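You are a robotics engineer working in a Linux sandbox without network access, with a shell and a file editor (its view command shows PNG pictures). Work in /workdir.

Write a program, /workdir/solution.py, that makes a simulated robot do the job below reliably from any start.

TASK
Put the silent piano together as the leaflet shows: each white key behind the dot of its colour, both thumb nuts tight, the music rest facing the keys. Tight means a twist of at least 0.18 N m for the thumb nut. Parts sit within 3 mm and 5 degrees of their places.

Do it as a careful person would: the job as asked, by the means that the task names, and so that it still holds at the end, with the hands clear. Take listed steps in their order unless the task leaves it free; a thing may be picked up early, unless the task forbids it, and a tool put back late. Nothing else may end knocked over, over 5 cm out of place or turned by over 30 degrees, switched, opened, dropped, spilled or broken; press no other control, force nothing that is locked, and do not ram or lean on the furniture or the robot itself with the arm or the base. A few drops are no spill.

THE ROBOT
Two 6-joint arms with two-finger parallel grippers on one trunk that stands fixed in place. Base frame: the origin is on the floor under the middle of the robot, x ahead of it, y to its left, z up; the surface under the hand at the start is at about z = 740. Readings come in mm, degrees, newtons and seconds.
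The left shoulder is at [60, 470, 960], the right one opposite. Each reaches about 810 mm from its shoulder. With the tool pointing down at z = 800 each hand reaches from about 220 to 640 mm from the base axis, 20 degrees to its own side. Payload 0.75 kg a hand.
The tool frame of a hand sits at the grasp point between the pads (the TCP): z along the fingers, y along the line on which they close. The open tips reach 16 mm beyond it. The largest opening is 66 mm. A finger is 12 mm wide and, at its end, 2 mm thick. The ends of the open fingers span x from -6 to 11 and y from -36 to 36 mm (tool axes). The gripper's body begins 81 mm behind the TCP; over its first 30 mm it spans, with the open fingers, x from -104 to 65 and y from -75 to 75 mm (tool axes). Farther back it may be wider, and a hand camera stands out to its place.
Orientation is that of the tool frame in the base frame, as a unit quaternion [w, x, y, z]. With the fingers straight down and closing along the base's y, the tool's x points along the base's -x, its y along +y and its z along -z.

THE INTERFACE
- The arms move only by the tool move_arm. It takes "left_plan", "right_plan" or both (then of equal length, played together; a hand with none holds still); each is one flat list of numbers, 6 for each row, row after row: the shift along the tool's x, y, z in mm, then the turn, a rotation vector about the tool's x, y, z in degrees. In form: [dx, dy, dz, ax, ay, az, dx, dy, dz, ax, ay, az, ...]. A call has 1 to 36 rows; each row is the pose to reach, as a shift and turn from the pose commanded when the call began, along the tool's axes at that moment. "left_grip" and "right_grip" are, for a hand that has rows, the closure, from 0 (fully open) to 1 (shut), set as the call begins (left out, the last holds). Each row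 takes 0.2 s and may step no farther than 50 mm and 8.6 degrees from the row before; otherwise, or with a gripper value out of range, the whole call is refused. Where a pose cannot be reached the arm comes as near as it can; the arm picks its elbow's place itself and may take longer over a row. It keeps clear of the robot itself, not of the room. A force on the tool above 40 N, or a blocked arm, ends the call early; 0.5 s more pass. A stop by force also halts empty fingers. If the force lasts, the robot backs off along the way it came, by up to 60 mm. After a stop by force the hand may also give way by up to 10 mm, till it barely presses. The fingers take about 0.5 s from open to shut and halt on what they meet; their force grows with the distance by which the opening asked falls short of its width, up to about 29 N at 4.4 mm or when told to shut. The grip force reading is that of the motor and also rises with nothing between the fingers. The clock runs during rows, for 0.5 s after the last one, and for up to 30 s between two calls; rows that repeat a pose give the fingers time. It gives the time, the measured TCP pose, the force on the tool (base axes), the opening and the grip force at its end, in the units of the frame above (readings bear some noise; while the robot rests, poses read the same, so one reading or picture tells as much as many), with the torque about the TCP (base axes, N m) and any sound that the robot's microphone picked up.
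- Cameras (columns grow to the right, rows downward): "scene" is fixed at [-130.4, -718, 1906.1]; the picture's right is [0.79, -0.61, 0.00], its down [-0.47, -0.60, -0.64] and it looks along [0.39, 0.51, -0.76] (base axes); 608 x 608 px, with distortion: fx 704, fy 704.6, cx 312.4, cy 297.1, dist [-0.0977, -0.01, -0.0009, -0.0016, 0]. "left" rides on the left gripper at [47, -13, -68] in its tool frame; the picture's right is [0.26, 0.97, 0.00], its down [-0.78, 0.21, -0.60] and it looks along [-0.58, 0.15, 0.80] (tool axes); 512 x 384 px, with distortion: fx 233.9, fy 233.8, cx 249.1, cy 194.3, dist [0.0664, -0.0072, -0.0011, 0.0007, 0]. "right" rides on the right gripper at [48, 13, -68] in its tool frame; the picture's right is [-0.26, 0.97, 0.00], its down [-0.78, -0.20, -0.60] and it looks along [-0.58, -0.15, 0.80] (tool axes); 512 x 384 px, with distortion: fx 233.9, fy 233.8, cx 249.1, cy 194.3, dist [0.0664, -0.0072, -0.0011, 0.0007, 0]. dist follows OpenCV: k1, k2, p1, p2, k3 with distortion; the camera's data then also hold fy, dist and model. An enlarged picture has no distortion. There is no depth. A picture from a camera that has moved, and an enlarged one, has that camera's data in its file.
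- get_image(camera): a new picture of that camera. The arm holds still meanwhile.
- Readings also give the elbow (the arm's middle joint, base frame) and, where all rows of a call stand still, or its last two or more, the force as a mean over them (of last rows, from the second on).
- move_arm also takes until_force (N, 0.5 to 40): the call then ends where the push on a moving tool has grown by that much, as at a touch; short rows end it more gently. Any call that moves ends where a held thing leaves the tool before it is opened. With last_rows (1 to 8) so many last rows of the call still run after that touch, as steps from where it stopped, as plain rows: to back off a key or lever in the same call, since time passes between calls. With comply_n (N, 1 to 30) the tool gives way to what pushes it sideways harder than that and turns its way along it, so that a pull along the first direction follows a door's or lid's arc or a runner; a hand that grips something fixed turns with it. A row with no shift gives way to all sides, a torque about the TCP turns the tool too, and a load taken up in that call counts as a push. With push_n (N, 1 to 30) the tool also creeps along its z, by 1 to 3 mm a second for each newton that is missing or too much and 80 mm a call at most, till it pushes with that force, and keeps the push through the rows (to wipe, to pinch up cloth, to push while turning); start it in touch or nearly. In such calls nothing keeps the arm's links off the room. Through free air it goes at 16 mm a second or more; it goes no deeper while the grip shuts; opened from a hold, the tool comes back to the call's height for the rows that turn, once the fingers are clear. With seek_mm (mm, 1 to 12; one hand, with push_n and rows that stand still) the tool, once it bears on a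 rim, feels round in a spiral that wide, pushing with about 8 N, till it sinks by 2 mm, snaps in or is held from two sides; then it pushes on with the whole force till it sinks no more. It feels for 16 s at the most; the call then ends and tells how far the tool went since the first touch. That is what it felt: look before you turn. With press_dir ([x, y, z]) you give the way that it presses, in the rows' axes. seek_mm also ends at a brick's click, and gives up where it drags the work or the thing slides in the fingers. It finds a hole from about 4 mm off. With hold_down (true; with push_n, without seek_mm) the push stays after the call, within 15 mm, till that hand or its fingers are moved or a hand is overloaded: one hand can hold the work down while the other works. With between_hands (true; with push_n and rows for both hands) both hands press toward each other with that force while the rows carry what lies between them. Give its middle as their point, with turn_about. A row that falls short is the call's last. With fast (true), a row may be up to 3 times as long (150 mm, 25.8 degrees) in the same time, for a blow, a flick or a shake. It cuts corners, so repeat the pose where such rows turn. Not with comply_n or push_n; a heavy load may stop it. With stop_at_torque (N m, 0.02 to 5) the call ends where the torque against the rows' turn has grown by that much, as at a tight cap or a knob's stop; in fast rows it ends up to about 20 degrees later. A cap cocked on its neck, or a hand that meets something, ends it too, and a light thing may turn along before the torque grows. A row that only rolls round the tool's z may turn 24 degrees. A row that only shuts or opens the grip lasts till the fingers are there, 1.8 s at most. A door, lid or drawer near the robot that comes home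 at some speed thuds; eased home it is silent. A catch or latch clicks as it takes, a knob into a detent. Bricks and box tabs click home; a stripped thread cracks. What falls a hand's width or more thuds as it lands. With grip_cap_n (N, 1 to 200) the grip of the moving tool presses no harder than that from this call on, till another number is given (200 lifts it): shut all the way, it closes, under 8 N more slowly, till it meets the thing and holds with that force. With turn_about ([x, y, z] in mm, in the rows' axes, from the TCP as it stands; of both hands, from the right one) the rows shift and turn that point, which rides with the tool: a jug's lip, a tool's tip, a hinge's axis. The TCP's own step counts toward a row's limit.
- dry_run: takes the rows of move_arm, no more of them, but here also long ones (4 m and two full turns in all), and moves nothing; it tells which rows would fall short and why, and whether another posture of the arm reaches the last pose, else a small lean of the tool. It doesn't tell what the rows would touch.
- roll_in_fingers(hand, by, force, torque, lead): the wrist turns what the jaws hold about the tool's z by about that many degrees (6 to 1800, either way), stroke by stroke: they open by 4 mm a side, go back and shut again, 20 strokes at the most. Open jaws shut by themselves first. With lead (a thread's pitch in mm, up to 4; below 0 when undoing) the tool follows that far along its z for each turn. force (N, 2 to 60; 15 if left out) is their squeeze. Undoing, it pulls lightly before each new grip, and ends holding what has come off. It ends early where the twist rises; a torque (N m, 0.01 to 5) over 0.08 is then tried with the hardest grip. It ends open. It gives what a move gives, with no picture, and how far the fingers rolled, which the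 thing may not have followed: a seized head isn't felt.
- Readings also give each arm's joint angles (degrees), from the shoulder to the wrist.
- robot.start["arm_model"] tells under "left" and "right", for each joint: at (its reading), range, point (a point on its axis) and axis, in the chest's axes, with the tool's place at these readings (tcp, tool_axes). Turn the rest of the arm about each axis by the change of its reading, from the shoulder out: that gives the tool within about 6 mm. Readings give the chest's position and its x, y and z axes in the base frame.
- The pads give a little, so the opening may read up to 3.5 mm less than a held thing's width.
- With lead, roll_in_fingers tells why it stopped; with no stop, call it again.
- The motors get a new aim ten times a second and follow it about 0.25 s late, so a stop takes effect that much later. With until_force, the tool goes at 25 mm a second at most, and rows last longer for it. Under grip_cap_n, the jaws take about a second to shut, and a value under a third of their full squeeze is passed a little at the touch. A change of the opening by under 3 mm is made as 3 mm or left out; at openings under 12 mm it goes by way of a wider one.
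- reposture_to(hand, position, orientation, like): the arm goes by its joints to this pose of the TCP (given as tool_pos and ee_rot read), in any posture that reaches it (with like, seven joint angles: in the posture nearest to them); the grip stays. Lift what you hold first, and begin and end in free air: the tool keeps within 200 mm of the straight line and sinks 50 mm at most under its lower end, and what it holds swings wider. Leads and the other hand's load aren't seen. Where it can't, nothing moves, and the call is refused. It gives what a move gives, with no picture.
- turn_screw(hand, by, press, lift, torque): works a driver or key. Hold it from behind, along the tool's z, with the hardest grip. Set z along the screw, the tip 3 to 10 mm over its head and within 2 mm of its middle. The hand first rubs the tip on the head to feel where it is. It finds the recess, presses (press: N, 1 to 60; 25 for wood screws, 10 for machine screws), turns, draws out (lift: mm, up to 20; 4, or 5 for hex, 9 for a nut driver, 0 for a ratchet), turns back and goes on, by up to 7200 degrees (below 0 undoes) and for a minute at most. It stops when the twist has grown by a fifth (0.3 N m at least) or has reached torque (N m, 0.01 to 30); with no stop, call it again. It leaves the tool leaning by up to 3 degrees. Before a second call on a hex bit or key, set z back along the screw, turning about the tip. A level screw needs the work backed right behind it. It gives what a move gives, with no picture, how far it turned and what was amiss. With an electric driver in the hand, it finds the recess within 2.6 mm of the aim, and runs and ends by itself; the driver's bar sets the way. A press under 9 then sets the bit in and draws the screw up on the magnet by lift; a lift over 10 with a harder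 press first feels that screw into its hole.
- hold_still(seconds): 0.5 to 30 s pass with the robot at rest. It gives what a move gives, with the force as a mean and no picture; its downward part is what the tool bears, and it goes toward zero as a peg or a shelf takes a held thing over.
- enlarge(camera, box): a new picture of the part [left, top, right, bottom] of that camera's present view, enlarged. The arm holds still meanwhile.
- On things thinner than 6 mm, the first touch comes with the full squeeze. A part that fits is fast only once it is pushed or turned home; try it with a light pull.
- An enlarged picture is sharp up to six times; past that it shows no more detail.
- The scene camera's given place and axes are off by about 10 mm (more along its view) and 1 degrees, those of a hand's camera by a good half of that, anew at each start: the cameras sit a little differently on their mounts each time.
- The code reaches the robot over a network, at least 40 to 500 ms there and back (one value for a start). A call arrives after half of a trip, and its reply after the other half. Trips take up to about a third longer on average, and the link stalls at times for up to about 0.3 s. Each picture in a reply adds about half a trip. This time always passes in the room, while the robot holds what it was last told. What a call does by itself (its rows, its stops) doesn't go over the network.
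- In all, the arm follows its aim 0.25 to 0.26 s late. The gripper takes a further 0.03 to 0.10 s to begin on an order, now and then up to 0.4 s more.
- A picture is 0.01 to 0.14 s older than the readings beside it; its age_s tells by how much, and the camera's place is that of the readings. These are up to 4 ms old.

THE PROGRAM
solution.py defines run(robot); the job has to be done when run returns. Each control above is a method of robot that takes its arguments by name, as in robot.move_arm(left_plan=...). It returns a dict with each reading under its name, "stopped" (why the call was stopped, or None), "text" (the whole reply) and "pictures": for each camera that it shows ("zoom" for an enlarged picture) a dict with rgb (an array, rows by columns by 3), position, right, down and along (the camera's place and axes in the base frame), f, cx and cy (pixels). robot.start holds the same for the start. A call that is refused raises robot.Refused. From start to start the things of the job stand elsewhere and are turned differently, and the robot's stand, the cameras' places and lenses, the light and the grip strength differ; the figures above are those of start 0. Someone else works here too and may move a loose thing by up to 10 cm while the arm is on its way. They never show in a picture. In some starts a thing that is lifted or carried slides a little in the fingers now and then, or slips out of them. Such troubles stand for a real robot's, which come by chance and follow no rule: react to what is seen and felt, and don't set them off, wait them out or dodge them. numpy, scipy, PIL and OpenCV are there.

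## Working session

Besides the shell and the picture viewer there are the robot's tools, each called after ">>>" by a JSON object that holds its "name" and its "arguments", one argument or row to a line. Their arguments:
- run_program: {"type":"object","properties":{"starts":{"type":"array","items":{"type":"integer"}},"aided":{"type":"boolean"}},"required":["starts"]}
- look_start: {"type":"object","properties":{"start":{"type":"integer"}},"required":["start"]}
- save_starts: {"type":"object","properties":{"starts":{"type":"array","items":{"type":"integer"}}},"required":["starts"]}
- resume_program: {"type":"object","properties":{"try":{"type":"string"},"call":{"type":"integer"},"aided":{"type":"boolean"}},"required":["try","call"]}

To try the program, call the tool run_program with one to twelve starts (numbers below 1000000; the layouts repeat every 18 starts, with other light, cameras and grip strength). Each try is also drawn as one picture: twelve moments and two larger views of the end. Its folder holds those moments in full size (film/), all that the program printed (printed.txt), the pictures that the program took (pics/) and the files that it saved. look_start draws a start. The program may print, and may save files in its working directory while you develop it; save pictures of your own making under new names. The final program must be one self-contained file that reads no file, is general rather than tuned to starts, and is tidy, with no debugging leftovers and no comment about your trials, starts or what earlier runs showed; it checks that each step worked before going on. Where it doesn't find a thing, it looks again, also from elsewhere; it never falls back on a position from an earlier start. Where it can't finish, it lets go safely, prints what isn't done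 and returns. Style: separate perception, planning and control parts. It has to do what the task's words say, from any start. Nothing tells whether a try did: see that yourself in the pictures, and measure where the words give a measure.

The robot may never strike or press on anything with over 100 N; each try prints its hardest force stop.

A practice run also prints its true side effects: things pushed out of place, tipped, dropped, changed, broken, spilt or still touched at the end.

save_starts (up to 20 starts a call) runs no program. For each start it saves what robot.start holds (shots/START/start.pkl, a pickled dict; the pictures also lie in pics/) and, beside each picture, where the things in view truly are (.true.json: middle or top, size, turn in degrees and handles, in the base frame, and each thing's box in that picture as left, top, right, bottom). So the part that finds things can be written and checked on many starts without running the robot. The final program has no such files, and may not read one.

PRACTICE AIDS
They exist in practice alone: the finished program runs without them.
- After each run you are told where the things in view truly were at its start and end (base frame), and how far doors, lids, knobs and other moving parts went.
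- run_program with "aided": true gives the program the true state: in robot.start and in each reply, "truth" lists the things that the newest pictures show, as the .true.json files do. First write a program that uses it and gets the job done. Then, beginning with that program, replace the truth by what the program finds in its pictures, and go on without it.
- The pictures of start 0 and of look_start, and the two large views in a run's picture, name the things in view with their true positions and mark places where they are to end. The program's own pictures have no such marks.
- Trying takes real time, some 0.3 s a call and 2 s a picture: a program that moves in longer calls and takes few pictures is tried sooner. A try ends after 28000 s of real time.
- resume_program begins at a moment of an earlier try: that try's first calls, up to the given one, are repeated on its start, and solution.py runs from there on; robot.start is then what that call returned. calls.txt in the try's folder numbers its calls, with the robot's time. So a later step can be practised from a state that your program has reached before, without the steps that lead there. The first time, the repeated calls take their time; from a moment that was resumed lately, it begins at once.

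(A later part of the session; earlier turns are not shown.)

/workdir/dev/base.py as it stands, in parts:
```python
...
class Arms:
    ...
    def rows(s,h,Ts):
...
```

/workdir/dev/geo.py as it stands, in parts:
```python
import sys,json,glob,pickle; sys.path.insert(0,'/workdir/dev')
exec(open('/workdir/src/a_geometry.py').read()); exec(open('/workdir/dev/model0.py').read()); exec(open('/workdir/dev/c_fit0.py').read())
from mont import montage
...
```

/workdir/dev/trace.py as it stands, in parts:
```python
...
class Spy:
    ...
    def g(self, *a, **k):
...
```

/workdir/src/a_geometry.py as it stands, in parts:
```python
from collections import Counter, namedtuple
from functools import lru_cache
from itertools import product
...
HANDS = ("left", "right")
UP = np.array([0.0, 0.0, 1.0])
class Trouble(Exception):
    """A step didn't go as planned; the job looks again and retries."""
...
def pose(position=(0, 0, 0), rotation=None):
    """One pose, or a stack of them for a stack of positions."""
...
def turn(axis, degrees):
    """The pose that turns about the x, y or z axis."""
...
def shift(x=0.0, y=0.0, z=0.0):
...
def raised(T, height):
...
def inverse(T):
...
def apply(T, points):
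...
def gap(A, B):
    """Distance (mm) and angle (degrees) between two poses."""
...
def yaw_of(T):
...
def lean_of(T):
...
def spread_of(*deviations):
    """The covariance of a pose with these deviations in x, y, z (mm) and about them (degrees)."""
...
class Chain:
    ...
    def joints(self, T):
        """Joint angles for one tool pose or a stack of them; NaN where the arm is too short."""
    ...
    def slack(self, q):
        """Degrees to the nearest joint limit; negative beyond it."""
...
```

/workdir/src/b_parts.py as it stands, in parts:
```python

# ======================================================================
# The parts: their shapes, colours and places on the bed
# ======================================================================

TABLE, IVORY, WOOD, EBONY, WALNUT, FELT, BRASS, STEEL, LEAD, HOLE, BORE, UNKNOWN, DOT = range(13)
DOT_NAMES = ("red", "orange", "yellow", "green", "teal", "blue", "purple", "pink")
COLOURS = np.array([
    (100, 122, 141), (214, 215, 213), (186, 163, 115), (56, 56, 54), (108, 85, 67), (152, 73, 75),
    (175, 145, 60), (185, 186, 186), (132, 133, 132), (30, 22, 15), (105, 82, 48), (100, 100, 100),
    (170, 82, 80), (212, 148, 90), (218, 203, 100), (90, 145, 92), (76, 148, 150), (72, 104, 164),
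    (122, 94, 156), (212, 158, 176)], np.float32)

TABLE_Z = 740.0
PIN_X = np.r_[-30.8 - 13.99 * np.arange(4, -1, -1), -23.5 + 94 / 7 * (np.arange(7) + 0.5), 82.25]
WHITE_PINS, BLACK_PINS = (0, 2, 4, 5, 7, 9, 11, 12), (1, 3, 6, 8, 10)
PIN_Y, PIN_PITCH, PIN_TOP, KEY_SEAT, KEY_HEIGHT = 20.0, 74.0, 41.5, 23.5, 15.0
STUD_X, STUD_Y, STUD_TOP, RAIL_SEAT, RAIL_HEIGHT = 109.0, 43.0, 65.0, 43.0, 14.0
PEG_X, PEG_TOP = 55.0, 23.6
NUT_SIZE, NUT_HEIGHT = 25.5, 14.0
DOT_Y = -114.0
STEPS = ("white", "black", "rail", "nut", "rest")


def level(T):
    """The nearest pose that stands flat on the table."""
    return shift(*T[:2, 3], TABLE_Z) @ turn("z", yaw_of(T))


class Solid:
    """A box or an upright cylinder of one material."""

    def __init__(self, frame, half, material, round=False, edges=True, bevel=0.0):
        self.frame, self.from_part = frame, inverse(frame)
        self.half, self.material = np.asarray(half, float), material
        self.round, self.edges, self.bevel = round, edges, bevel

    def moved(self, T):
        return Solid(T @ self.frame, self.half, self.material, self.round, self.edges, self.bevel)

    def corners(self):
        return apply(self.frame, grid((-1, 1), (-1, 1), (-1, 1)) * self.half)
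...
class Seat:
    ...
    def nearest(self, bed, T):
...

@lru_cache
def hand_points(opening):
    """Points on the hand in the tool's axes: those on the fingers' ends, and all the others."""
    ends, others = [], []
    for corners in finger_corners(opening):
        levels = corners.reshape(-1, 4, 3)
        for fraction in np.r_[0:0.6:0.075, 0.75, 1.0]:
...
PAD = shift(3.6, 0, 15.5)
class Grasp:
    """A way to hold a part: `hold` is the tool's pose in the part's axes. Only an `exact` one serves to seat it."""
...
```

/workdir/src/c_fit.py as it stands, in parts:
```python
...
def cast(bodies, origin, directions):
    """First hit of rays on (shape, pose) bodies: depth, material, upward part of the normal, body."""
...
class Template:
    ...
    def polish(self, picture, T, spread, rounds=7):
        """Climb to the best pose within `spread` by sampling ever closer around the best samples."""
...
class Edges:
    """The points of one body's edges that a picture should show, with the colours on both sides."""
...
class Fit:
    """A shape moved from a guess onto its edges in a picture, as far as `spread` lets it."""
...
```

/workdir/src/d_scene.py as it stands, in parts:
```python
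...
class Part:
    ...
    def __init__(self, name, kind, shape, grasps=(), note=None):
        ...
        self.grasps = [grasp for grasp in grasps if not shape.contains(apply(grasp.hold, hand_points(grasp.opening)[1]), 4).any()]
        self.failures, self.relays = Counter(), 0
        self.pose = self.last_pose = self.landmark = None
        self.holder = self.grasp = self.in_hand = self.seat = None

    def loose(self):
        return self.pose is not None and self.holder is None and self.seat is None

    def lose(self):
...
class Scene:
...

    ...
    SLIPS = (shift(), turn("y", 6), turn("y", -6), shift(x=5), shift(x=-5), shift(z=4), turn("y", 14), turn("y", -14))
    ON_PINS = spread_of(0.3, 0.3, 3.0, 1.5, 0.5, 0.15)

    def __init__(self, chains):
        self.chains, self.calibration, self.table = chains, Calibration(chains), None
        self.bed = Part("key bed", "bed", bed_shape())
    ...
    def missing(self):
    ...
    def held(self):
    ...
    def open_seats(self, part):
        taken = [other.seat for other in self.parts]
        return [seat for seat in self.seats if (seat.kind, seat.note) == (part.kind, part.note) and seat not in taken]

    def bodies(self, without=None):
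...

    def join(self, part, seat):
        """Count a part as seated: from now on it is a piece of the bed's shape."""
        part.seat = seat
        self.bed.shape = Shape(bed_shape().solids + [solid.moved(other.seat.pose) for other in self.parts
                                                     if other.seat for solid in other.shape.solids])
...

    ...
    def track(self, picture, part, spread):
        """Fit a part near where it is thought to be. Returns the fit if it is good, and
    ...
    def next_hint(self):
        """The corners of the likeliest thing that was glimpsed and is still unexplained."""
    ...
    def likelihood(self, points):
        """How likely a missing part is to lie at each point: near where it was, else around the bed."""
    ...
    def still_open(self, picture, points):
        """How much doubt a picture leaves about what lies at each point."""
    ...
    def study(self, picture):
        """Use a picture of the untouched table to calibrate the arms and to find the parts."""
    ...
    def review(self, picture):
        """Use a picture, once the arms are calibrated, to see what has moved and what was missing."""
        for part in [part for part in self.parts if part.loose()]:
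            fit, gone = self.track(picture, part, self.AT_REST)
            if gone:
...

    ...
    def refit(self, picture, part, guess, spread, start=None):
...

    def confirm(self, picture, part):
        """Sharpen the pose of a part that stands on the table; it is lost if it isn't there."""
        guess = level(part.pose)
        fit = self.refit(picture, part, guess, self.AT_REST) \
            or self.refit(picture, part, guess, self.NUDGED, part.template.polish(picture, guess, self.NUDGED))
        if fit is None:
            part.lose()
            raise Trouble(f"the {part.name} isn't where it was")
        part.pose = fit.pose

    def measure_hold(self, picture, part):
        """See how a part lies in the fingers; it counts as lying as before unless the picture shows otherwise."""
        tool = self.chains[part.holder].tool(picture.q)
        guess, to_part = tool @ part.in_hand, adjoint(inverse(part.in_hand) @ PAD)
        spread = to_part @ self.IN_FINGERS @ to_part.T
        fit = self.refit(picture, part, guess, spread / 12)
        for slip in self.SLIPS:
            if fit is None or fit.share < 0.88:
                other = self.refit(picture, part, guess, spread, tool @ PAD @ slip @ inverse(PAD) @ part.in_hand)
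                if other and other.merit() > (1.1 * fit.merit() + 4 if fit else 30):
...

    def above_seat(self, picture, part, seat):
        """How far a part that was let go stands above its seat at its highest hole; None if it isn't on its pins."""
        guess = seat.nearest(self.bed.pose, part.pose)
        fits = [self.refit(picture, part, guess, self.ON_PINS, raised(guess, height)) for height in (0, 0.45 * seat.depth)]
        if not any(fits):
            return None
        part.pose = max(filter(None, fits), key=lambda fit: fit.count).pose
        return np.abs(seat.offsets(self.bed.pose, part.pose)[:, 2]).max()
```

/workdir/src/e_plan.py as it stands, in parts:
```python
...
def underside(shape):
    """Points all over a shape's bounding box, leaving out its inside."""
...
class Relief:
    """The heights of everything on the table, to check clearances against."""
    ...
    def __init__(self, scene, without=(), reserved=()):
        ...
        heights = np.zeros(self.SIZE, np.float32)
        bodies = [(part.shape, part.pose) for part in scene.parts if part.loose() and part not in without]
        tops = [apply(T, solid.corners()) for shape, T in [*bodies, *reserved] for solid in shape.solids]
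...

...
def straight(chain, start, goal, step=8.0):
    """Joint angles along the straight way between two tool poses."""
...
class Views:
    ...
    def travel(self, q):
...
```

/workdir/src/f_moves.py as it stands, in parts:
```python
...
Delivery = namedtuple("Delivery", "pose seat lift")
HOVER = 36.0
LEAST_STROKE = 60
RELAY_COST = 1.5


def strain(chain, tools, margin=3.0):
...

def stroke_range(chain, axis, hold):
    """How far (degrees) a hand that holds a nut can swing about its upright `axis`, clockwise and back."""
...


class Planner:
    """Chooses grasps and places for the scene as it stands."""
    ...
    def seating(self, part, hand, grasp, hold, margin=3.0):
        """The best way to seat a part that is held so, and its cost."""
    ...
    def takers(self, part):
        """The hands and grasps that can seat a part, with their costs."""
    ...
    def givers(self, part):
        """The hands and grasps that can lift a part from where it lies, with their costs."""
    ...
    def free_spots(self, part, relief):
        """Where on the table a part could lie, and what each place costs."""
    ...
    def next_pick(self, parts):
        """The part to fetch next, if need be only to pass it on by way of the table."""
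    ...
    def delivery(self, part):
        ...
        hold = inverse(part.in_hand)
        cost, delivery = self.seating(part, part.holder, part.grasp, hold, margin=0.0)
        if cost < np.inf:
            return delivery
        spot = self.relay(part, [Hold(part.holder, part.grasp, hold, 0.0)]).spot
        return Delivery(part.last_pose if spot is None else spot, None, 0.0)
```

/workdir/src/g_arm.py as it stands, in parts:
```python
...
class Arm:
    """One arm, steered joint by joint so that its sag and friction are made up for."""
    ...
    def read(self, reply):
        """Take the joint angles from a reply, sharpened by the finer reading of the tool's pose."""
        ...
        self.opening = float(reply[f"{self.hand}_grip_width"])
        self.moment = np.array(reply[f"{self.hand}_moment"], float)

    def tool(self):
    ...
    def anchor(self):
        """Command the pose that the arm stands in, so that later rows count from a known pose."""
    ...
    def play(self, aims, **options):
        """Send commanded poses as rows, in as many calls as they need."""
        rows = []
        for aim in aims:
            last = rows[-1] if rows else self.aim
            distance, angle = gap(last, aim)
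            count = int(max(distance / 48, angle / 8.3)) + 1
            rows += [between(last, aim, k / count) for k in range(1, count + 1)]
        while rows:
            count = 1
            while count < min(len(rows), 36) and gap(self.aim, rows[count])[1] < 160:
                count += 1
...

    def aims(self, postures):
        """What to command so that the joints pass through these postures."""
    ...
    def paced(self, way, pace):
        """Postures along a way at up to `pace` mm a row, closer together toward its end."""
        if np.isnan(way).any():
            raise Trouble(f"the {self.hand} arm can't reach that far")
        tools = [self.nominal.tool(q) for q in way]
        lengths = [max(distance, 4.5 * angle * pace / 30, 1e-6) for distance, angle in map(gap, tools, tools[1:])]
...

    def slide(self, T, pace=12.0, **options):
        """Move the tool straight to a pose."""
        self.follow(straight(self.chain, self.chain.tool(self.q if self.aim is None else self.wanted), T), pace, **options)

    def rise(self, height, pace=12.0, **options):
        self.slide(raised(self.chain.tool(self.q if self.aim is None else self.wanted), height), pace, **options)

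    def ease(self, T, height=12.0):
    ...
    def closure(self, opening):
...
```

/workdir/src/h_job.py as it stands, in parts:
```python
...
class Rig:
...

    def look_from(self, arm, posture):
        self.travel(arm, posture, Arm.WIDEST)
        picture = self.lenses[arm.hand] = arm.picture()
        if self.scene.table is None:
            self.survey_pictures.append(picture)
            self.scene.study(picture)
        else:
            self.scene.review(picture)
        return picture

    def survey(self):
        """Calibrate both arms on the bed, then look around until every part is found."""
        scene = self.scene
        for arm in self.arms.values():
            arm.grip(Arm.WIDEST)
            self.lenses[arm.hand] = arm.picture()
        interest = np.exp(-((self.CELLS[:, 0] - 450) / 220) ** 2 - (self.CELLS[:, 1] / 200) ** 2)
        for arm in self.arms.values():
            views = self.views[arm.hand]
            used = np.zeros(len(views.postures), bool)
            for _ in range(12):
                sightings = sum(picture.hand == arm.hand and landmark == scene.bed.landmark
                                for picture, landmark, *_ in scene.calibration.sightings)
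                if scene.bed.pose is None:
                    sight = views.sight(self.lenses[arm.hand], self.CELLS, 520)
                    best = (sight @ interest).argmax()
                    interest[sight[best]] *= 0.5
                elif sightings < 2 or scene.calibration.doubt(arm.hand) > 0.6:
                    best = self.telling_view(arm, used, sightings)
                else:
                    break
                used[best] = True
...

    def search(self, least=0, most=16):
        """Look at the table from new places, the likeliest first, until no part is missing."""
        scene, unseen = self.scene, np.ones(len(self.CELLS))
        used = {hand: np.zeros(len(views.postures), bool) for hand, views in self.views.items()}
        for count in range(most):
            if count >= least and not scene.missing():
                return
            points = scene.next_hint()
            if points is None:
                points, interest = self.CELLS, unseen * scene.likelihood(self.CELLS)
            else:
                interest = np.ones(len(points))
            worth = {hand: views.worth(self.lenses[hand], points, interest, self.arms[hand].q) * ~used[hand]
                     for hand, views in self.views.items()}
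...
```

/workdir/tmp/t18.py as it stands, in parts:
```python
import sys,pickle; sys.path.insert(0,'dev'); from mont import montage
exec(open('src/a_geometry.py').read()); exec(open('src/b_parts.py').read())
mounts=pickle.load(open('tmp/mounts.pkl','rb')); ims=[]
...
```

```bash
cd /workdir && cp -r src tmp/src_v2 && cat > tmp/ed.py <<'EOF'
def sub(f,a,b,n=1):
    s=open(f).read(); assert s.count(a)>=1,(f,a); open(f,'w').write(s.replace(a,b) if n==0 else s.replace(a,b,n))
def span(f,a,b,new):
    s=open(f).read(); i=s.index(a); j=len(s) if b is None else s.index(b,i+1); open(f,'w').write(s[:i]+new+s[j:])
EOF
python3 - <<'EOF'
exec(open('tmp/ed.py').read())
span('src/b_parts.py','@lru_cache\ndef nut_grasps',None,'''@lru_cache
def nut_grasps():
    """An upright hand has the nut on its roll axis; a leaning one has it across the middle of the pads."""
    return [Grasp((0, 0, 3.5), yaw, -tilt, NUT_SIZE, tilt / 6, PAD @ shift(z=-2) if tilt else shift(z=15.5))
            for yaw in range(0, 360, 30) for tilt in (0, 8, 14, 20, 26, 32, 37)]
''')
f='src/d_scene.py'
sub(f,'''        self.failures, self.relays = Counter(), 0
        self.pose = self.last_pose = self.landmark = None
        self.holder = self.grasp = self.in_hand = self.seat = None

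    def loose(self):
        return self.pose is not None and self.holder is None and self.seat is None
''','''        self.failures, self.relays, self.misses = Counter(), 0, 0
        self.pose = self.last_pose = self.landmark = None
        self.holder = self.grasp = self.in_hand = self.seat = self.stud = None

    def loose(self):
        return self.pose is not None and not (self.holder or self.seat or self.stud)

    def flat(self):
        """Whether it stands on the table the right way up."""
        return lean_of(self.pose) < 4 and abs(self.pose[2, 3] - TABLE_Z) < 5
''')
sub(f,'''    def join(self, part, seat):''','''    def obstacles(self):
        """What the hands have to keep clear of; a lost part counts as lying where it was."""
        places = ((part, part.last_pose if part.pose is None else part.pose) for part in self.parts)
        return [(part, T) for part, T in places if T is not None and not (part.holder or part.seat)]

    def join(self, part, seat):''')
sub(f,'''    ON_PINS = spread_of(0.3, 0.3, 3.0, 1.5, 0.5, 0.15)
''','''    ON_PINS = spread_of(0.3, 0.3, 3.0, 1.5, 0.5, 0.15)
    ON_STUD = spread_of(0.5, 0.5, 1.0, 0.3, 0.3, 0.1)
    PERCHED = spread_of(3.0, 3.0, 3.0, 3.0, 3.0, 2.0)
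''')
sub(f,'''        for part in [part for part in self.parts if part.loose()]:
            fit, gone = self.track(picture, part, self.AT_REST)''','''        for part in [part for part in self.parts if part.loose() and part.flat()]:
            fit, gone = self.track(picture, part, self.AT_REST)''')
span(f,'    def confirm(','    def measure_hold','''    def confirm(self, picture, part):
        """Sharpen the pose of a part that lies still; it is lost if it isn't there."""
        guess, spreads = (level(part.pose), (self.AT_REST, self.NUDGED)) if part.flat() else (part.pose, (self.PERCHED,) * 2)
        fit = self.refit(picture, part, guess, spreads[0]) \\
            or self.refit(picture, part, guess, spreads[1], part.template.polish(picture, guess, spreads[1]))
        if fit is None:
            part.lose()
            raise Trouble(f"the {part.name} isn't where it was")
        part.pose = fit.pose

    def follow_bed(self, picture):
        """Follow the bed, which the work shifts a little, as far as a picture shows it."""
        fit = self.refit(picture, self.bed, level(self.bed.pose), self.AT_REST)
        if fit:
            self.bed.pose = fit.pose
        elif len(Edges(picture, self.bed.shape, self.bed.pose, self.bodies(self.bed)).ids) > 70:
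            self.confirm(picture, self.bed)

''')
span(f,'    def above_seat',None,'''    def above_seat(self, picture, part, seat):
        """How far a part that was let go stands above its seat at its highest hole; None if it isn't seen on its pins."""
        self.follow_bed(picture)
        guess = seat.nearest(self.bed.pose, part.pose)
        fits = [self.refit(picture, part, guess, self.ON_PINS, raised(guess, share * seat.depth)) for share in (0, 0.3, 0.6)]
        if not any(fits):
            return None
        part.pose = max(filter(None, fits), key=Fit.merit).pose
        return seat.offsets(self.bed.pose, part.pose)[:, 2].max()

    def height_on_stud(self, picture, nut, height):
        """How high a nut, thought to be about `height` above its seat, rides on its stud; None if it doesn't show there."""
        nut.pose = raised(self.bed.pose @ nut.stud.pose, height)
        self.follow_bed(picture)
        nut.pose = raised(self.bed.pose @ nut.stud.pose, height)
        fit = self.refit(picture, nut, nut.pose, self.ON_STUD)
        if fit is None:
            return None
        nut.pose = fit.pose
        return nut.stud.offsets(self.bed.pose, nut.pose)[0, 2]
''')
sub(f,"        part.seat = seat\n","        part.seat, part.stud = seat, None\n")
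sub(f,"        taken = [other.seat for other in self.parts]\n","        taken = [other.seat or other.stud for other in self.parts]\n")
sub('src/e_plan.py',"bodies = [(part.shape, part.pose) for part in scene.parts if part.loose() and part not in without]","bodies = [(part.shape, T) for part, T in scene.obstacles() if part not in without]")
f='src/f_moves.py'
span(f,'def stroke_range','class Planner','''def stroke_range(chain, relief, axis, hold):
    """How far (degrees) a hand that holds a nut can swing about its upright `axis`, clockwise and back."""
    limits = []
    for sign in (-1, 1):
        angles = sign * np.arange(0.0, 330.0, 5.0)
        tools = np.stack([axis @ turn("z", angle) @ hold for angle in angles])
        q, room = chain.joints(raised(tools, 8)), relief.room(tools, hand_points(36)[1])
        good = (chain.slack(q) > 2) & (q[:, 2] > min(26, q[0, 2] - 4)) & (room > min(6, room[0] - 1))
        good[1:] &= np.abs(np.diff(q, axis=0)).max(1) < 20
        limits.append(angles[max(np.argmin(np.r_[good, False]) - 1, 0)])
    return limits


''')
sub(f,'''        cost, delivery = self.seating(part, part.holder, part.grasp, hold, margin=0.0)
        if cost < np.inf:
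            return delivery
''','''        cost, delivery = self.seating(part, part.holder, part.grasp, hold, margin=0.0)
        if cost < np.inf and part.misses < TRIES_PER_HOLD:
            return delivery
''')
sub(f,"RELAY_COST = 1.5\n","RELAY_COST = 1.5\nTRIES_PER_HOLD = 3\n")
f='src/g_arm.py'
sub(f,'''        rows = []
        for aim in aims:
            last = rows[-1] if rows else self.aim
            distance, angle = gap(last, aim)
            count = int(max(distance / 48, angle / 8.3)) + 1
''','''        rows, most_turn = [], 25.0 if options.get("fast") else 8.3
        for aim in aims:
            last = rows[-1] if rows else self.aim
            distance, angle = gap(last, aim)
            count = int(max(distance / 48, angle / most_turn)) + 1
''')
sub(f,"gap(self.aim, rows[count])[1] < 160:","gap(self.aim, rows[count])[1] < 178 - most_turn:")
sub(f,'''        if np.isnan(way).any():
            raise Trouble(f"the {self.hand} arm can't reach that far")
        tools = [self.nominal.tool(q) for q in way]''','''        tools = [self.nominal.tool(q) for q in self.in_reach(way)]''')
sub(f,'''    def aims(self, postures):''','''    def in_reach(self, postures):
        if np.isnan(postures).any():
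            raise Trouble(f"the {self.hand} arm can't reach that far")
        return postures

    def aims(self, postures):''')
sub(f,'''    def slide(self, T, pace=12.0, **options):
        """Move the tool straight to a pose."""
        self.follow(straight(self.chain, self.chain.tool(self.q if self.aim is None else self.wanted), T), pace, **options)

    def rise(self, height, pace=12.0, **options):
        self.slide(raised(self.chain.tool(self.q if self.aim is None else self.wanted), height), pace, **options)
''','''    def goal(self):
        """The pose that the tool was last sent to."""
        return self.chain.tool(self.q if self.aim is None else self.wanted)

    def slide(self, T, pace=12.0, **options):
        """Move the tool straight to a pose."""
        self.follow(straight(self.chain, self.goal(), T), pace, **options)

    def rise(self, height, pace=12.0, **options):
        self.slide(raised(self.goal(), height), pace, **options)

    def sweep(self, tools, **options):
        """Move the tool through poses, one a row."""
        if self.aim is None:
            self.anchor()
        self.play(self.aims(self.in_reach(self.chain.joints(np.stack(tools)))), **options)
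''')
sub(f,'''        self.moment = np.array(reply[f"{self.hand}_moment"], float)
''','')
f='src/h_job.py'
span(f,'    def look_from(','    def survey','''    def look_from(self, arm, posture):
        self.travel(arm, posture, Arm.WIDEST)
        picture = self.lenses[arm.hand] = arm.picture()
        if self.scene.table is None:
            self.survey_pictures.append(picture)
            self.scene.study(picture)
        else:
            self.scene.review(picture)
        return picture

    def best_view(self, points, interest, used):
        """The arm and the unused posture that would show the most of interest."""
        worth = {hand: views.worth(self.lenses[hand], points, interest, self.arms[hand].q) * ~used[hand]
                 for hand, views in self.views.items()}
        hand = max(HANDS, key=lambda hand: worth[hand].max())
        best = worth[hand].argmax()
        used[hand] |= self.views[hand].travel(self.views[hand].postures[best]) < 25
        return self.arms[hand], self.views[hand].postures[best]

    def no_views(self):
        return {hand: np.zeros(len(views.postures), bool) for hand, views in self.views.items()}

    def views_of(self, shape, T, count):
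        """Pictures of a shape at T from one place after another."""
        points, used = apply(T, underside(shape)), self.no_views()
        for _ in range(count):
            arm, posture = self.best_view(points, np.ones(len(points)), used)
            self.travel(arm, posture, Arm.WIDEST)
            yield arm.picture()

''')
span(f,'    def search(',None,'''    def search(self, least=0, most=16):
        """Look at the table from new places, the likeliest first, until no part is missing."""
        scene, unseen, used = self.scene, np.ones(len(self.CELLS)), self.no_views()
        for count in range(most):
            if count >= least and not scene.missing():
                return
            points = scene.next_hint()
            if points is None:
                points, interest = self.CELLS, unseen * scene.likelihood(self.CELLS)
            else:
                interest = np.ones(len(points))
            unseen *= scene.still_open(self.look_from(*self.best_view(points, interest, used)), self.CELLS)
''')
open('src/i_job.py','w').write('''

# ======================================================================
# Control: turning a thumb nut
# ======================================================================

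class Screwing:
    """Turns a nut down its stud, stroke by stroke. The hand swings about the stud, so it may lean to reach it."""

    TWIST = 0.28
    PITCH, THREAD_START = 1.0, 6.5
    CLEAR = NUT_SIZE + 10
    HOP = 7.0

    def __init__(self, scene, arm, nut, seat):
        self.scene, self.arm, self.nut, self.seat = scene, arm, nut, seat
        self.hold = turn("z", yaw_of(arm.tool() @ inverse(nut.grasp.hold))) @ nut.grasp.hold
        self.home = apply(scene.bed.pose @ seat.pose, (0, 0, 0))
        low, high = stroke_range(arm.chain, Relief(scene), pose(self.home), self.hold)
        self.stroke = np.clip((high - low) // 30 * 30, 30, 300)
        self.end = min(low + (high - low - self.stroke) / 2, max(low, -LEAST_STROKE))
        self.height, self.correction, self.pull = self.THREAD_START, np.zeros(3), np.zeros(3)

    def grip_point(self):
        return (self.arm.tool() @ inverse(self.hold))[:3, 3]

    def angle(self):
        return self.end - 30 + (yaw_of(self.arm.tool() @ inverse(self.hold)) - self.end + 30) % 360

    def tool_at(self, point, angle):
        return pose(point) @ turn("z", angle) @ self.hold

    def swing(self, centre, by, move, fast, **options):
        """Swing the hand about the upright through `centre`; it shifts by `move` early on."""
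        start = pose(-centre) @ self.arm.goal()
        fractions = np.linspace(0, 1, int(abs(by) / (24 if fast else 8)) + 2)[1:]
        self.arm.sweep([pose(centre + move * min(3 * f, 1)) @ turn("z", f * by) @ start for f in fractions], fast=fast, **options)

    def twist(self, centre, by, move, fast=False):
        """Turn the nut clockwise; tells whether the twist grew to the set amount."""
        try:
            self.swing(centre, by, move + UP * self.PITCH * by / 360, fast, stop_at_torque=self.TWIST)
        except Stopped as stop:
            return "torque" in str(stop)
        return False

    def check_on_stud(self):
        """Make sure, before letting go, that the held nut has the stud in its bore."""
        picture = self.arm.picture()
        self.scene.measure_hold(picture, self.nut)
        self.scene.follow_bed(picture)
        offset = self.seat.offsets(self.scene.bed.pose, self.nut.pose)[0]
        if np.hypot(*offset[:2]) > 1.5 or offset[2] > self.seat.depth + 0.3:
            raise Trouble("the thumb nut didn't go on its stud")

    def start(self):
        """Set the held nut, which hovers over the stud, on the thread and give it a first stroke."""
        arm, nut = self.arm, self.nut
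        height = self.seat.offsets(self.scene.bed.pose, arm.tool() @ nut.in_hand)[0, 2]
        arm.rise(self.THREAD_START - 2.5 - height, 2.0)
        self.check_on_stud()
        self.twist((arm.goal() @ nut.in_hand)[:3, 3], self.end, np.zeros(3))
        self.check_on_stud()
        nut.holder, nut.stud = None, self.seat

    def sight(self):
        height = self.scene.height_on_stud(self.arm.picture(), self.nut, self.height)
        if height is None:
            raise Trouble("the thumb nut doesn't show on its stud")
        self.height = max((self.height + height) / 2, 0.0)

    def nut_point(self):
        return apply(self.scene.bed.pose @ self.seat.pose, self.height * UP)

    def hover(self):
        """The posture from which the work can be taken up again."""
        return self.arm.chain.joints(self.tool_at(self.nut_point() + HOVER * UP, self.end + self.stroke))

    def regrip(self):
        """Swing back with open fingers and take the nut anew, learning how far the arm lands off."""
        arm, start = self.arm, self.end + self.stroke
        arm.grip(self.CLEAR)
        if start - self.angle() > 5:
            self.swing(self.grip_point(), start - self.angle(), self.HOP * UP, fast=self.nut.grasp.tilt == 0)
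        for allowed in (2.0, 2.5, 3.5):
            point = self.nut_point()
            arm.ease(self.tool_at(point + self.correction, start), self.HOP)
            self.correction = np.clip(self.correction - 0.5 * (self.grip_point() - point), -4, 4)
            self.sight()
            if np.abs(self.grip_point() - self.nut_point()).max() < allowed:
                return arm.grip(0.0)
        raise Trouble("the fingers didn't get around the thumb nut")

    def tighten(self):
        """Go on until the nut is down and has stopped the hand, by its twist, three strokes running."""
        arm, bed, stops = self.arm, self.scene.bed, 0
        for _ in range(int(3600 / self.stroke) + 8):
            self.regrip()
            if abs(arm.opening - NUT_SIZE + 1) > 2.5:
                raise Trouble("the fingers didn't close on the thumb nut")
            before, angle = self.grip_point(), self.angle()
            far_to_go = self.nut.grasp.tilt == 0 and self.height > 1.5 + self.PITCH * self.stroke / 360
            centre = (arm.goal() @ inverse(self.hold))[:3, 3]
            stops = stops + 1 if self.twist(centre, -self.stroke, self.pull, far_to_go) else 0
            dragged, lead = self.grip_point() - before, self.PITCH * (angle - self.angle()) / 360
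            if not stops:
                homeward = np.clip((self.home - self.nut_point()) * (0.2, 0.2, 0), -1, 1)
                self.pull = np.clip(self.pull + 0.5 * (homeward - lead * UP - dragged), -4, 4)
                bed.pose = shift(*dragged[:2] / 2) @ bed.pose
            self.height = max(self.height - lead, 0.0)
            if stops >= 3 and self.height < 1.5:
                return
        raise Trouble("the thumb nut doesn't get tight")


# ======================================================================
# Control: handling the parts
# ======================================================================

class Job(Rig):
    """Fits the parts one after the other, checking each move by sight."""

    CAPTURE = {"white": 1.1, "black": 1.0, "rail": 1.2, "nut": 0.8, "rest": 1.1}
    SEATED = 2.5

    def __init__(self, robot):
        super().__init__(robot)
        self.screwing = None

    def fetch(self, pick):
        """Take a part from the table and see how it lies in the fingers."""
        scene, part, grasp, arm = self.scene, pick.part, pick.grasp, self.arms[pick.hand]
        planned = part.pose
        part.failures[pick.hand, grasp] += 1
        self.travel(arm, arm.chain.joints(raised(planned @ grasp.hold, HOVER)), grasp.opening)
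        scene.confirm(arm.picture(), part)
        if gap(planned, part.pose)[0] > 6:
            raise Trouble(f"the {part.name} has moved")
        tool = part.pose @ grasp.hold
        arm.ease(tool, 25.0)
        if gap(arm.tool(), tool)[0] > 2.2:
            arm.ease(pose(np.clip(0.6 * (tool - arm.tool())[:3, 3], -2, 2)) @ tool, 14.0)
        if gap(arm.tool(), tool)[0] > 4.0:
            raise Trouble(f"the fingers didn't get down beside the {part.name}")
        arm.grip(0.0)
        if not -4.5 < arm.opening - grasp.width < 2.5:
            arm.grip(grasp.opening)
            raise Trouble(f"the fingers didn't close on the {part.name}")
        lift = 16.0 if part.flat() else HOVER
        part.holder, part.grasp, part.last_pose, part.misses = arm.hand, grasp, part.pose, 0
        part.in_hand = inverse(arm.tool()) @ part.pose
        part.in_hand[1, 3] -= (part.in_hand @ grasp.hold)[1, 3]
        part.failures[pick.hand, grasp] -= 1
        arm.rise(lift)
        scene.measure_hold(arm.picture(), part)

    def let_go(self, arm, part):
        part.pose, part.holder = arm.tool() @ part.in_hand, None
        arm.grip(part.grasp.release)
        arm.rise(HOVER)

    def set_down(self, part, spot):
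        arm = self.arms[part.holder]
        part.failures[arm.hand, part.grasp] += part.misses
        part.relays += 1
        self.travel(arm, arm.chain.joints(raised(spot, 14.0) @ inverse(part.in_hand)))
        arm.slide(raised(spot, -1.0) @ inverse(part.in_hand), 4.0)
        self.let_go(arm, part)
        part.pose = level(part.pose)
        self.scene.confirm(arm.picture(), part)

    def sight_on_bed(self, arm, part):
        picture = arm.picture()
        self.scene.measure_hold(picture, part)
        self.scene.follow_bed(picture)

    def align(self, arm, part, seat):
        """Bring a part's holes just above their pins."""
        bed, tolerance, correction = self.scene.bed, self.CAPTURE[part.kind], np.zeros(3)

        def miss():
            offsets = seat.offsets(bed.pose, arm.tool() @ part.in_hand)
            return max(np.linalg.norm(offsets[:, :2], axis=1).max(), np.abs(offsets[:, 2] - seat.depth - 4).max() / 3)

        for attempt in range(3):
            for again in range(4):
                tool = raised(seat.nearest(bed.pose, arm.tool() @ part.in_hand), seat.depth + 4) @ inverse(part.in_hand)
                arm.ease(pose(correction) @ tool, 20.0 if part.kind == "black" else 12.0)
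                if miss() < tolerance * (1 + 0.1 * again):
                    break
                correction += 0.25 * np.clip((tool - arm.tool())[:3, 3], -2, 2)
            self.sight_on_bed(arm, part)
            if miss() < tolerance * (1.3 + 0.3 * attempt):
                return
        raise Trouble(f"the {part.name} doesn't come over its pins")

    def insert(self, part, delivery):
        """Lower the held part over its pins and leave it there."""
        scene, seat, arm = self.scene, delivery.seat, self.arms[part.holder]
        part.misses += 1
        self.travel(arm, arm.chain.joints(raised(delivery.pose, seat.depth + 18) @ inverse(part.in_hand)))
        self.sight_on_bed(arm, part)
        self.align(arm, part, seat)
        if part.kind == "nut":
            self.screwing = Screwing(scene, arm, part, seat)
            self.screwing.start()
            return self.finish_nut()
        arm.rise(delivery.lift - seat.depth - 4, 3.5)
        scene.measure_hold(arm.picture(), part)
        offsets = seat.offsets(scene.bed.pose, part.pose)
        if offsets[:, 2].max() > seat.depth - 4 or np.abs(offsets[:, :2]).max() > 5.0:
            raise Trouble(f"the {part.name} didn't go over its pins")
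        self.let_go(arm, part)
        self.settle(arm, part, seat)

    def height_in_seat(self, arm, part, seat):
        """How high a part stands on its pins, seen from where the hand is or else from farther off."""
        height = self.scene.above_seat(arm.picture(), part, seat)
        for picture in self.views_of(part.shape, part.pose, 2) if height is None else ():
            height = self.scene.above_seat(picture, part, seat)
            if height is not None:
                break
        if height is None or height > seat.depth - 3:
            raise Trouble(f"the {part.name} isn't on its pins")
        return height

    def settle(self, arm, part, seat):
        """See that a part has sunk to its seat, and press it home with shut fingers if it hasn't."""
        for presses in range(3):
            height = self.height_in_seat(arm, part, seat)
            if height < self.SEATED + presses:
                return self.scene.join(part, seat)
            tips = apply(part.grasp.hold @ PAD, (0, 0, 0))
            to_top = 1e3 * (1 - cast([(part.shape, np.eye(4))], tips + 1e3 * UP, -1e3 * UP[None])[0][0])
            tool = raised(seat.nearest(self.scene.bed.pose, part.pose) @ part.grasp.hold, to_top)
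            self.travel(arm, arm.chain.joints(raised(tool, height + 18)))
            arm.grip(0.0)
            arm.ease(tool, height + 8)
            arm.rise(25.0, **arm.closure(part.grasp.opening))
        raise Trouble(f"the {part.name} doesn't sink to its seat")

    def finish_nut(self):
        arm, nut = self.screwing.arm, self.screwing.nut
        self.screwing.tighten()
        arm.grip(Screwing.CLEAR)
        arm.rise(HOVER)
        self.scene.join(nut, nut.stud)

    def resume_nut(self):
        """Go back to a nut that was left on its stud, if it is still there."""
        scene, screwing, nut = self.scene, self.screwing, self.screwing.nut
        self.travel(screwing.arm, screwing.hover(), Screwing.CLEAR)
        if scene.height_on_stud(screwing.arm.picture(), nut, screwing.height) is None:
            nut.stud = None
            nut.lose()
            raise Trouble("the thumb nut has come off its stud")
        self.finish_nut()

    def step(self, parts):
        """One move toward seating one of the parts."""
        scene = self.scene
        if scene.held() is None:
            if scene.bed.pose is None or all(part.pose is None for part in parts):
                self.search()
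            if scene.bed.pose is None or all(part.pose is None for part in parts):
                raise Trouble(f"the {(scene.bed if scene.bed.pose is None else parts[0]).name} is not to be seen")
            if any(part.stud for part in parts):
                return self.resume_nut()
            pick = Planner(scene).next_pick([part for part in parts if part.pose is not None])
            self.fetch(pick)
            if pick.spot is not None:
                return self.set_down(pick.part, pick.spot)
        part = scene.held()
        delivery = Delivery(level(part.last_pose), None, 0.0) if scene.bed.pose is None else Planner(scene).delivery(part)
        if delivery.seat is None:
            self.set_down(part, delivery.pose)
        else:
            self.insert(part, delivery)

    def recover(self):
        """Get clear of the work after a setback, and look for what it has made go missing."""
        scene, part = self.scene, self.scene.held()
        if part is not None:
            arm = self.arms[part.holder]
            arm.grip(0.0)
            if abs(arm.opening - part.grasp.width + 1) > 3.5:
                part.pose = arm.tool() @ part.in_hand
                part.lose()
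        elif self.screwing and self.screwing.nut.stud:
            self.screwing.arm.grip(Screwing.CLEAR)
        for arm in self.arms.values():
            if arm.tool()[2, 3] < TABLE_Z + 170:
                arm.rise(30.0)
        if scene.held() is None:
            self.search(most=6)

    def unseated(self, kind):
        return [part for part in self.scene.parts if part.kind == kind and part.seat is None]

    def fit_all(self, kind):
        """Seat all parts of a kind, retrying after setbacks."""
        setbacks = 0
        for _ in range(12 + 6 * len(self.unseated(kind))):
            try:
                self.step(self.unseated(kind))
                setbacks = 0
            except Trouble:
                setbacks += 1
                if setbacks > 8:
                    raise
                with suppress(Trouble):
                    self.recover()
            if not self.unseated(kind):
                return
        raise Trouble(f"the {self.unseated(kind)[0].name} doesn't get to its place")

    def withdraw(self):
        """Put down whatever is still held and take the hands clear."""
        with suppress(Trouble):
            self.recover()
        part = self.scene.held()
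        if part is not None:
            with suppress(Trouble):
                self.set_down(part, level(part.last_pose))
        for arm in sorted(self.arms.values(), key=lambda arm: abs(arm.tool()[1, 3])):
            with suppress(Trouble):
                self.park(arm)


def run(robot):
    job = Job(robot)
    try:
        job.survey()
        for kind in STEPS:
            job.fit_all(kind)
    except (Trouble, robot.Refused) as trouble:
        left = Counter(part.name for kind in STEPS for part in job.unseated(kind))
        print(f"Stopped: {trouble}. Not fitted: {', '.join(f'{count} x {name}' for name, count in left.items())}.")
    else:
        print("The piano is put together.")
    job.withdraw()
''')
sub('src/a_geometry.py','from functools','from contextlib import suppress\nfrom functools')
EOF
./build.sh && cat tmp/u10.py
```

```text
exec(open('/workdir/dev/lib.py').read())
def oracle(s,rng=None):
    ch={'left':Chain((60,470,960)),'right':Chain((60,-470,960))}; sc=Scene(ch); tr=json.load(open(f'shots/{s}/pics/000_scene.true.json'))['things']
    TP=lambda t,P:shift(*t['centre'][:2],740)@turn('z',t['yaw'])@shift(*-P.shape.middle[:2],0); bl=[t for t in tr if t['name']=='black key']; k=0
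    for P in sc.parts:
        if P.kind=='nut': continue
        ts=[bl.pop()] if P.kind=='black' and bl else [t for t in tr if t['name'][:3]==P.name[:3] and t['name'][-3:]==P.name[-3:] and P.kind!='black']
        if ts: P.pose=TP(ts[0],P)
        else: print('no truth',P.name); P.seat=sc.open_seats(P)[-1]; P.pose=np.eye(4)
    b=sc.bed.pose; edge=190 if min(t['centre'][0] for t in tr)<270 else 240 if min(t['centre'][0] for t in tr)<320 else 290
    for P,dy in zip([P for P in sc.parts if P.kind=='nut'],(-75,-178)):
        P.pose=shift(edge+42,b[1,3]+dy,740)
        while any(o is not P and o.pose is not None and o.covers(P.pose[:3,3],22) for o in sc.parts): P.pose=shift(0,-20,0)@P.pose
    t=sc.table=TableMap.__new__(TableMap); C=t.CELLS; t.inland=np.minimum(C[:,0]-edge,720-np.abs(C[:,1])).reshape(len(t.XS),-1)
    t.heights=(np.clip((C[:,0]-b[0,3]-165)*4,0,300)*(np.abs(C[:,1]-b[1,3])<215)).reshape(len(t.XS),-1).astype(np.float32)
    return sc
if __name__=='__main__':
  for s in map(int,sys.argv[1:]):
    sc=oracle(s); out=[]; t0=time.process_time(); n=0
    try:
      for kind in STEPS:
        while (parts:=[p for p in sc.parts if p.kind==kind and p.seat is None]):
            n+=1
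            if n>45: raise Trouble('loop')
            pk=Planner(sc).next_pick(parts); P=pk.part; g=pk.grasp; c=sc.chains[pk.hand]; q0=c.joints(P.pose@g.hold)
            P.holder,P.grasp,P.in_hand,P.last_pose=pk.hand,g,inverse(g.hold),P.pose; pl=Planner(sc); d=pl.delivery(P) if pk.spot is None else Delivery(pk.spot,None,0)
            q1=c.joints(raised(d.pose,(d.seat.depth if d.seat else 0)+12)@g.hold); r=route(c,pl.relief,q0,q1,g.width,P)
            tip=(g.hold@PAD)[:3,3]; out.append('%s%s:%s%d/%d%s %.1f e%d%s'%(P.name[:3] if P.kind!='nut' else 'nut','' if d.seat else '*',pk.hand[0],tip[1] if P.kind in('white','black') else tip[0],g.tilt,'f' if g.hold[1,0]<0 and P.kind in('white','black') else '',pk.cost,min(q0[2],q1[2]),' NOROUTE' if r is None else ''))
            P.holder=None; P.pose=d.pose; P.relays+=d.seat is None
            if d.seat: sc.join(P,d.seat)
    except Trouble as e: out.append('TROUBLE %s'%e)
    print(s,np.round(sc.bed.pose[:2,3]),'%.0fs'%(time.process_time()-t0),n,' | '.join(out),flush=True)
```

```bash
cd /workdir && python3 - <<'EOF'
exec(open('tmp/ed.py').read())
sub('src/i_job.py','''        self.twist((arm.goal() @ nut.in_hand)[:3, 3], self.end, np.zeros(3))
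        self.check_on_stud()
''','''        centre = (arm.goal() @ nut.in_hand)[:3, 3]
        self.twist(centre, self.end, np.zeros(3))
        try:
            self.check_on_stud()
        except Trouble:
            self.swing(centre, -self.angle(), np.zeros(3), fast=False)
            raise
''')
s=open('tmp/u10.py').read()
s=s.replace("' | '.join(out),flush=True)","' | '.join(o for o in out if os.environ.get('ALL') or 'NOROUTE' in o or 'TROUBLE' in o or o.startswith(('nut','mus'))),flush=True)")
open('tmp/u10.py','w').write(s)
EOF
(python3 tmp/u10.py 0 1 2 3 4 5 6 7 8 > tmp/o1.txt 2>&1 &) ; python3 tmp/u10.py 9 10 11 12 13 14 15 16 17 > tmp/o2.txt 2>&1; sleep 20; cat tmp/o1.txt tmp/o2.txt
```

```text
0 [433.  51.] 12s 22 nut:l3/0 0.0 e71 | nut:r0/-8 2.2 e44 | mus*:r0/15 0.5 e98 | mus:l0/15 0.1 e50
1 [ 519. -164.] 13s 23 nut:r3/0 0.0 e64 | nut:r0/-26 6.2 e42 | mus:r0/30 0.4 e56
2 [487.  10.] 6s 8 TROUBLE no hand can get the pink key to its place
3 [365. -41.] 10s 21 nut:r3/0 0.0 e84 | TROUBLE no hand can get the thumb nut to its place
4 [ 512. -149.] 12s 23 nut:r3/0 0.0 e59 | nut:r0/-26 6.3 e41 | mus:r0/30 0.4 e51
5 [495. -91.] 11s 25 nut:r0/0 0.0 e61 | nut*:r3/0 6.6 e64 | nut:l1/-32 7.3 e51 | mus:r0/30 0.4 e53
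6 [361.  49.] 10s 19 nut:r3/0 0.0 e83 | TROUBLE no hand can get the thumb nut to its place
7 [533.  51.] 12s 24 nut:l0/-8 2.2 e45 | nut:r0/-32 7.5 e50 | mus*:r0/15 1.3 e90 | mus:l0/52 1.1 e46
8 [462. -92.] 12s 26 nut:r3/0 0.0 e71 | nut*:r3/0 4.4 e103 | nut:l0/-20 4.9 e44 | mus:r0/15 0.1 e49
9 [ 532. -149.] 12s 24 nut:r3/0 0.1 e51 | nut:r0/-32 7.7 e50 | mus:r0/42 0.7 e50
10 [402. -89.] 13s 21 pin*:l38/22 2.4 e71 NOROUTE | nut:r3/0 0.0 e86 | nut:r0/-14 4.0 e42 | mus:r0/15 0.0 e69
11 [361. -64.] 11s 21 gre:r54/12 0.5 e66 NOROUTE | nut:r3/0 0.1 e92 | nut:r0/-26 5.8 e52 | mus:r0/15 0.0 e74
12 [502. -49.] 12s 25 nut:r3/0 1.4 e34 | nut*:r3/0 3.9 e82 | nut:l0/-14 3.9 e39 | mus:r0/52 1.1 e45
13 [450. -96.] 11s 21 nut:r0/0 0.0 e73 | nut:r0/-20 5.6 e37 | mus:r0/15 0.0 e53
14 [ 425. -101.] 9s 20 nut:r1/0 0.0 e80 | nut:r0/-14 4.0 e39 | mus:r0/15 0.0 e62
15 [457. -91.] 11s 22 nut:r3/0 0.0 e73 | nut*:r3/0 4.4 e103 | nut:l0/-20 4.7 e46 | mus:r0/15 0.0 e51
16 [ 512. -153.] 11s 22 nut:r3/0 0.0 e59 | nut:r0/-26 6.1 e51 | mus:r0/30 0.4 e50
17 [534. -53.] 11s 24 nut:r0/-8 2.7 e38 | nut*:r3/0 5.8 e84 | nut:l0/-26 6.6 e43 | mus:r28/52 1.7 e42
```

```bash
cd /workdir && cat > tmp/w5.py <<'EOF'
src=open('tmp/u10.py').read(); exec(src[:src.index("if __name__")])
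def advance(s):
    sc=oracle(s)
    for kind in STEPS:
        while (parts:=[p for p in sc.parts if p.kind==kind and p.seat is None]):
            try: pk=Planner(sc).next_pick(parts)
            except Trouble as e: return sc,parts
            P=pk.part; g=pk.grasp
            P.holder,P.grasp,P.in_hand,P.last_pose=pk.hand,g,inverse(g.hold),P.pose; pl=Planner(sc); d=pl.delivery(P) if pk.spot is None else Delivery(pk.spot,None,0)
            P.holder=None; P.pose=d.pose; P.relays+=d.seat is None
            if d.seat: sc.join(P,d.seat)
for s in map(int,sys.argv[1:]):
    sc,parts=advance(s); pl=Planner(sc); print(s,'bed',sc.bed.pose[:2,3],yaw_of(sc.bed.pose))
    for P in parts:
        tk,gv=pl.takers(P),pl.givers(P)
        print(P.name,P.pose[:2,3],yaw_of(P.pose),'seat',[ (sc.bed.pose@x.pose)[:2,3] for x in sc.open_seats(P)])
        print(' takers',len(tk),sorted({(t.hand,t.grasp.tilt) for t in tk})); print(' givers',len(gv),sorted({(t.hand,t.grasp.tilt) for t in gv}))
        print(' spots',len(pl.free_spots(P,Relief(sc,[P]))[0]))
EOF
python3 tmp/w5.py 2 3 6
```

```text
2 bed [487.  10.] -89.0
pink key [640.5 230.2] -89.0 seat [array([508.43, -71.89])]
 takers 42 [('right', -25), ('right', -12), ('right', 0), ('right', 12), ('right', 22), ('right', 30), ('right', 35), ('right', 38)]
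 givers 29 [('left', -25), ('left', -12), ('left', 0), ('left', 12), ('left', 22), ('left', 30), ('left', 35), ('left', 38)]
 spots 608
3 bed [365. -41.] -86.0
thumb nut [ 232. -196.] 0.0 seat [array([400.29,  70.73])]
 takers 132 [('left', -37), ('left', -32), ('left', -26), ('left', -20), ('left', -14), ('left', -8), ('left', 0), ('right', -37), ('right', -32), ('right', -26), ('right', -20)]
 givers 0 []
 spots 300
6 bed [361.  49.] 85.0
thumb nut [232. -86.] 0.0 seat [array([327.66, 161.33])]
 takers 96 [('left', -37), ('left', -32), ('left', -26), ('left', -20), ('left', -14), ('left', -8), ('left', 0), ('right', -37)]
 givers 0 []
 spots 283
```

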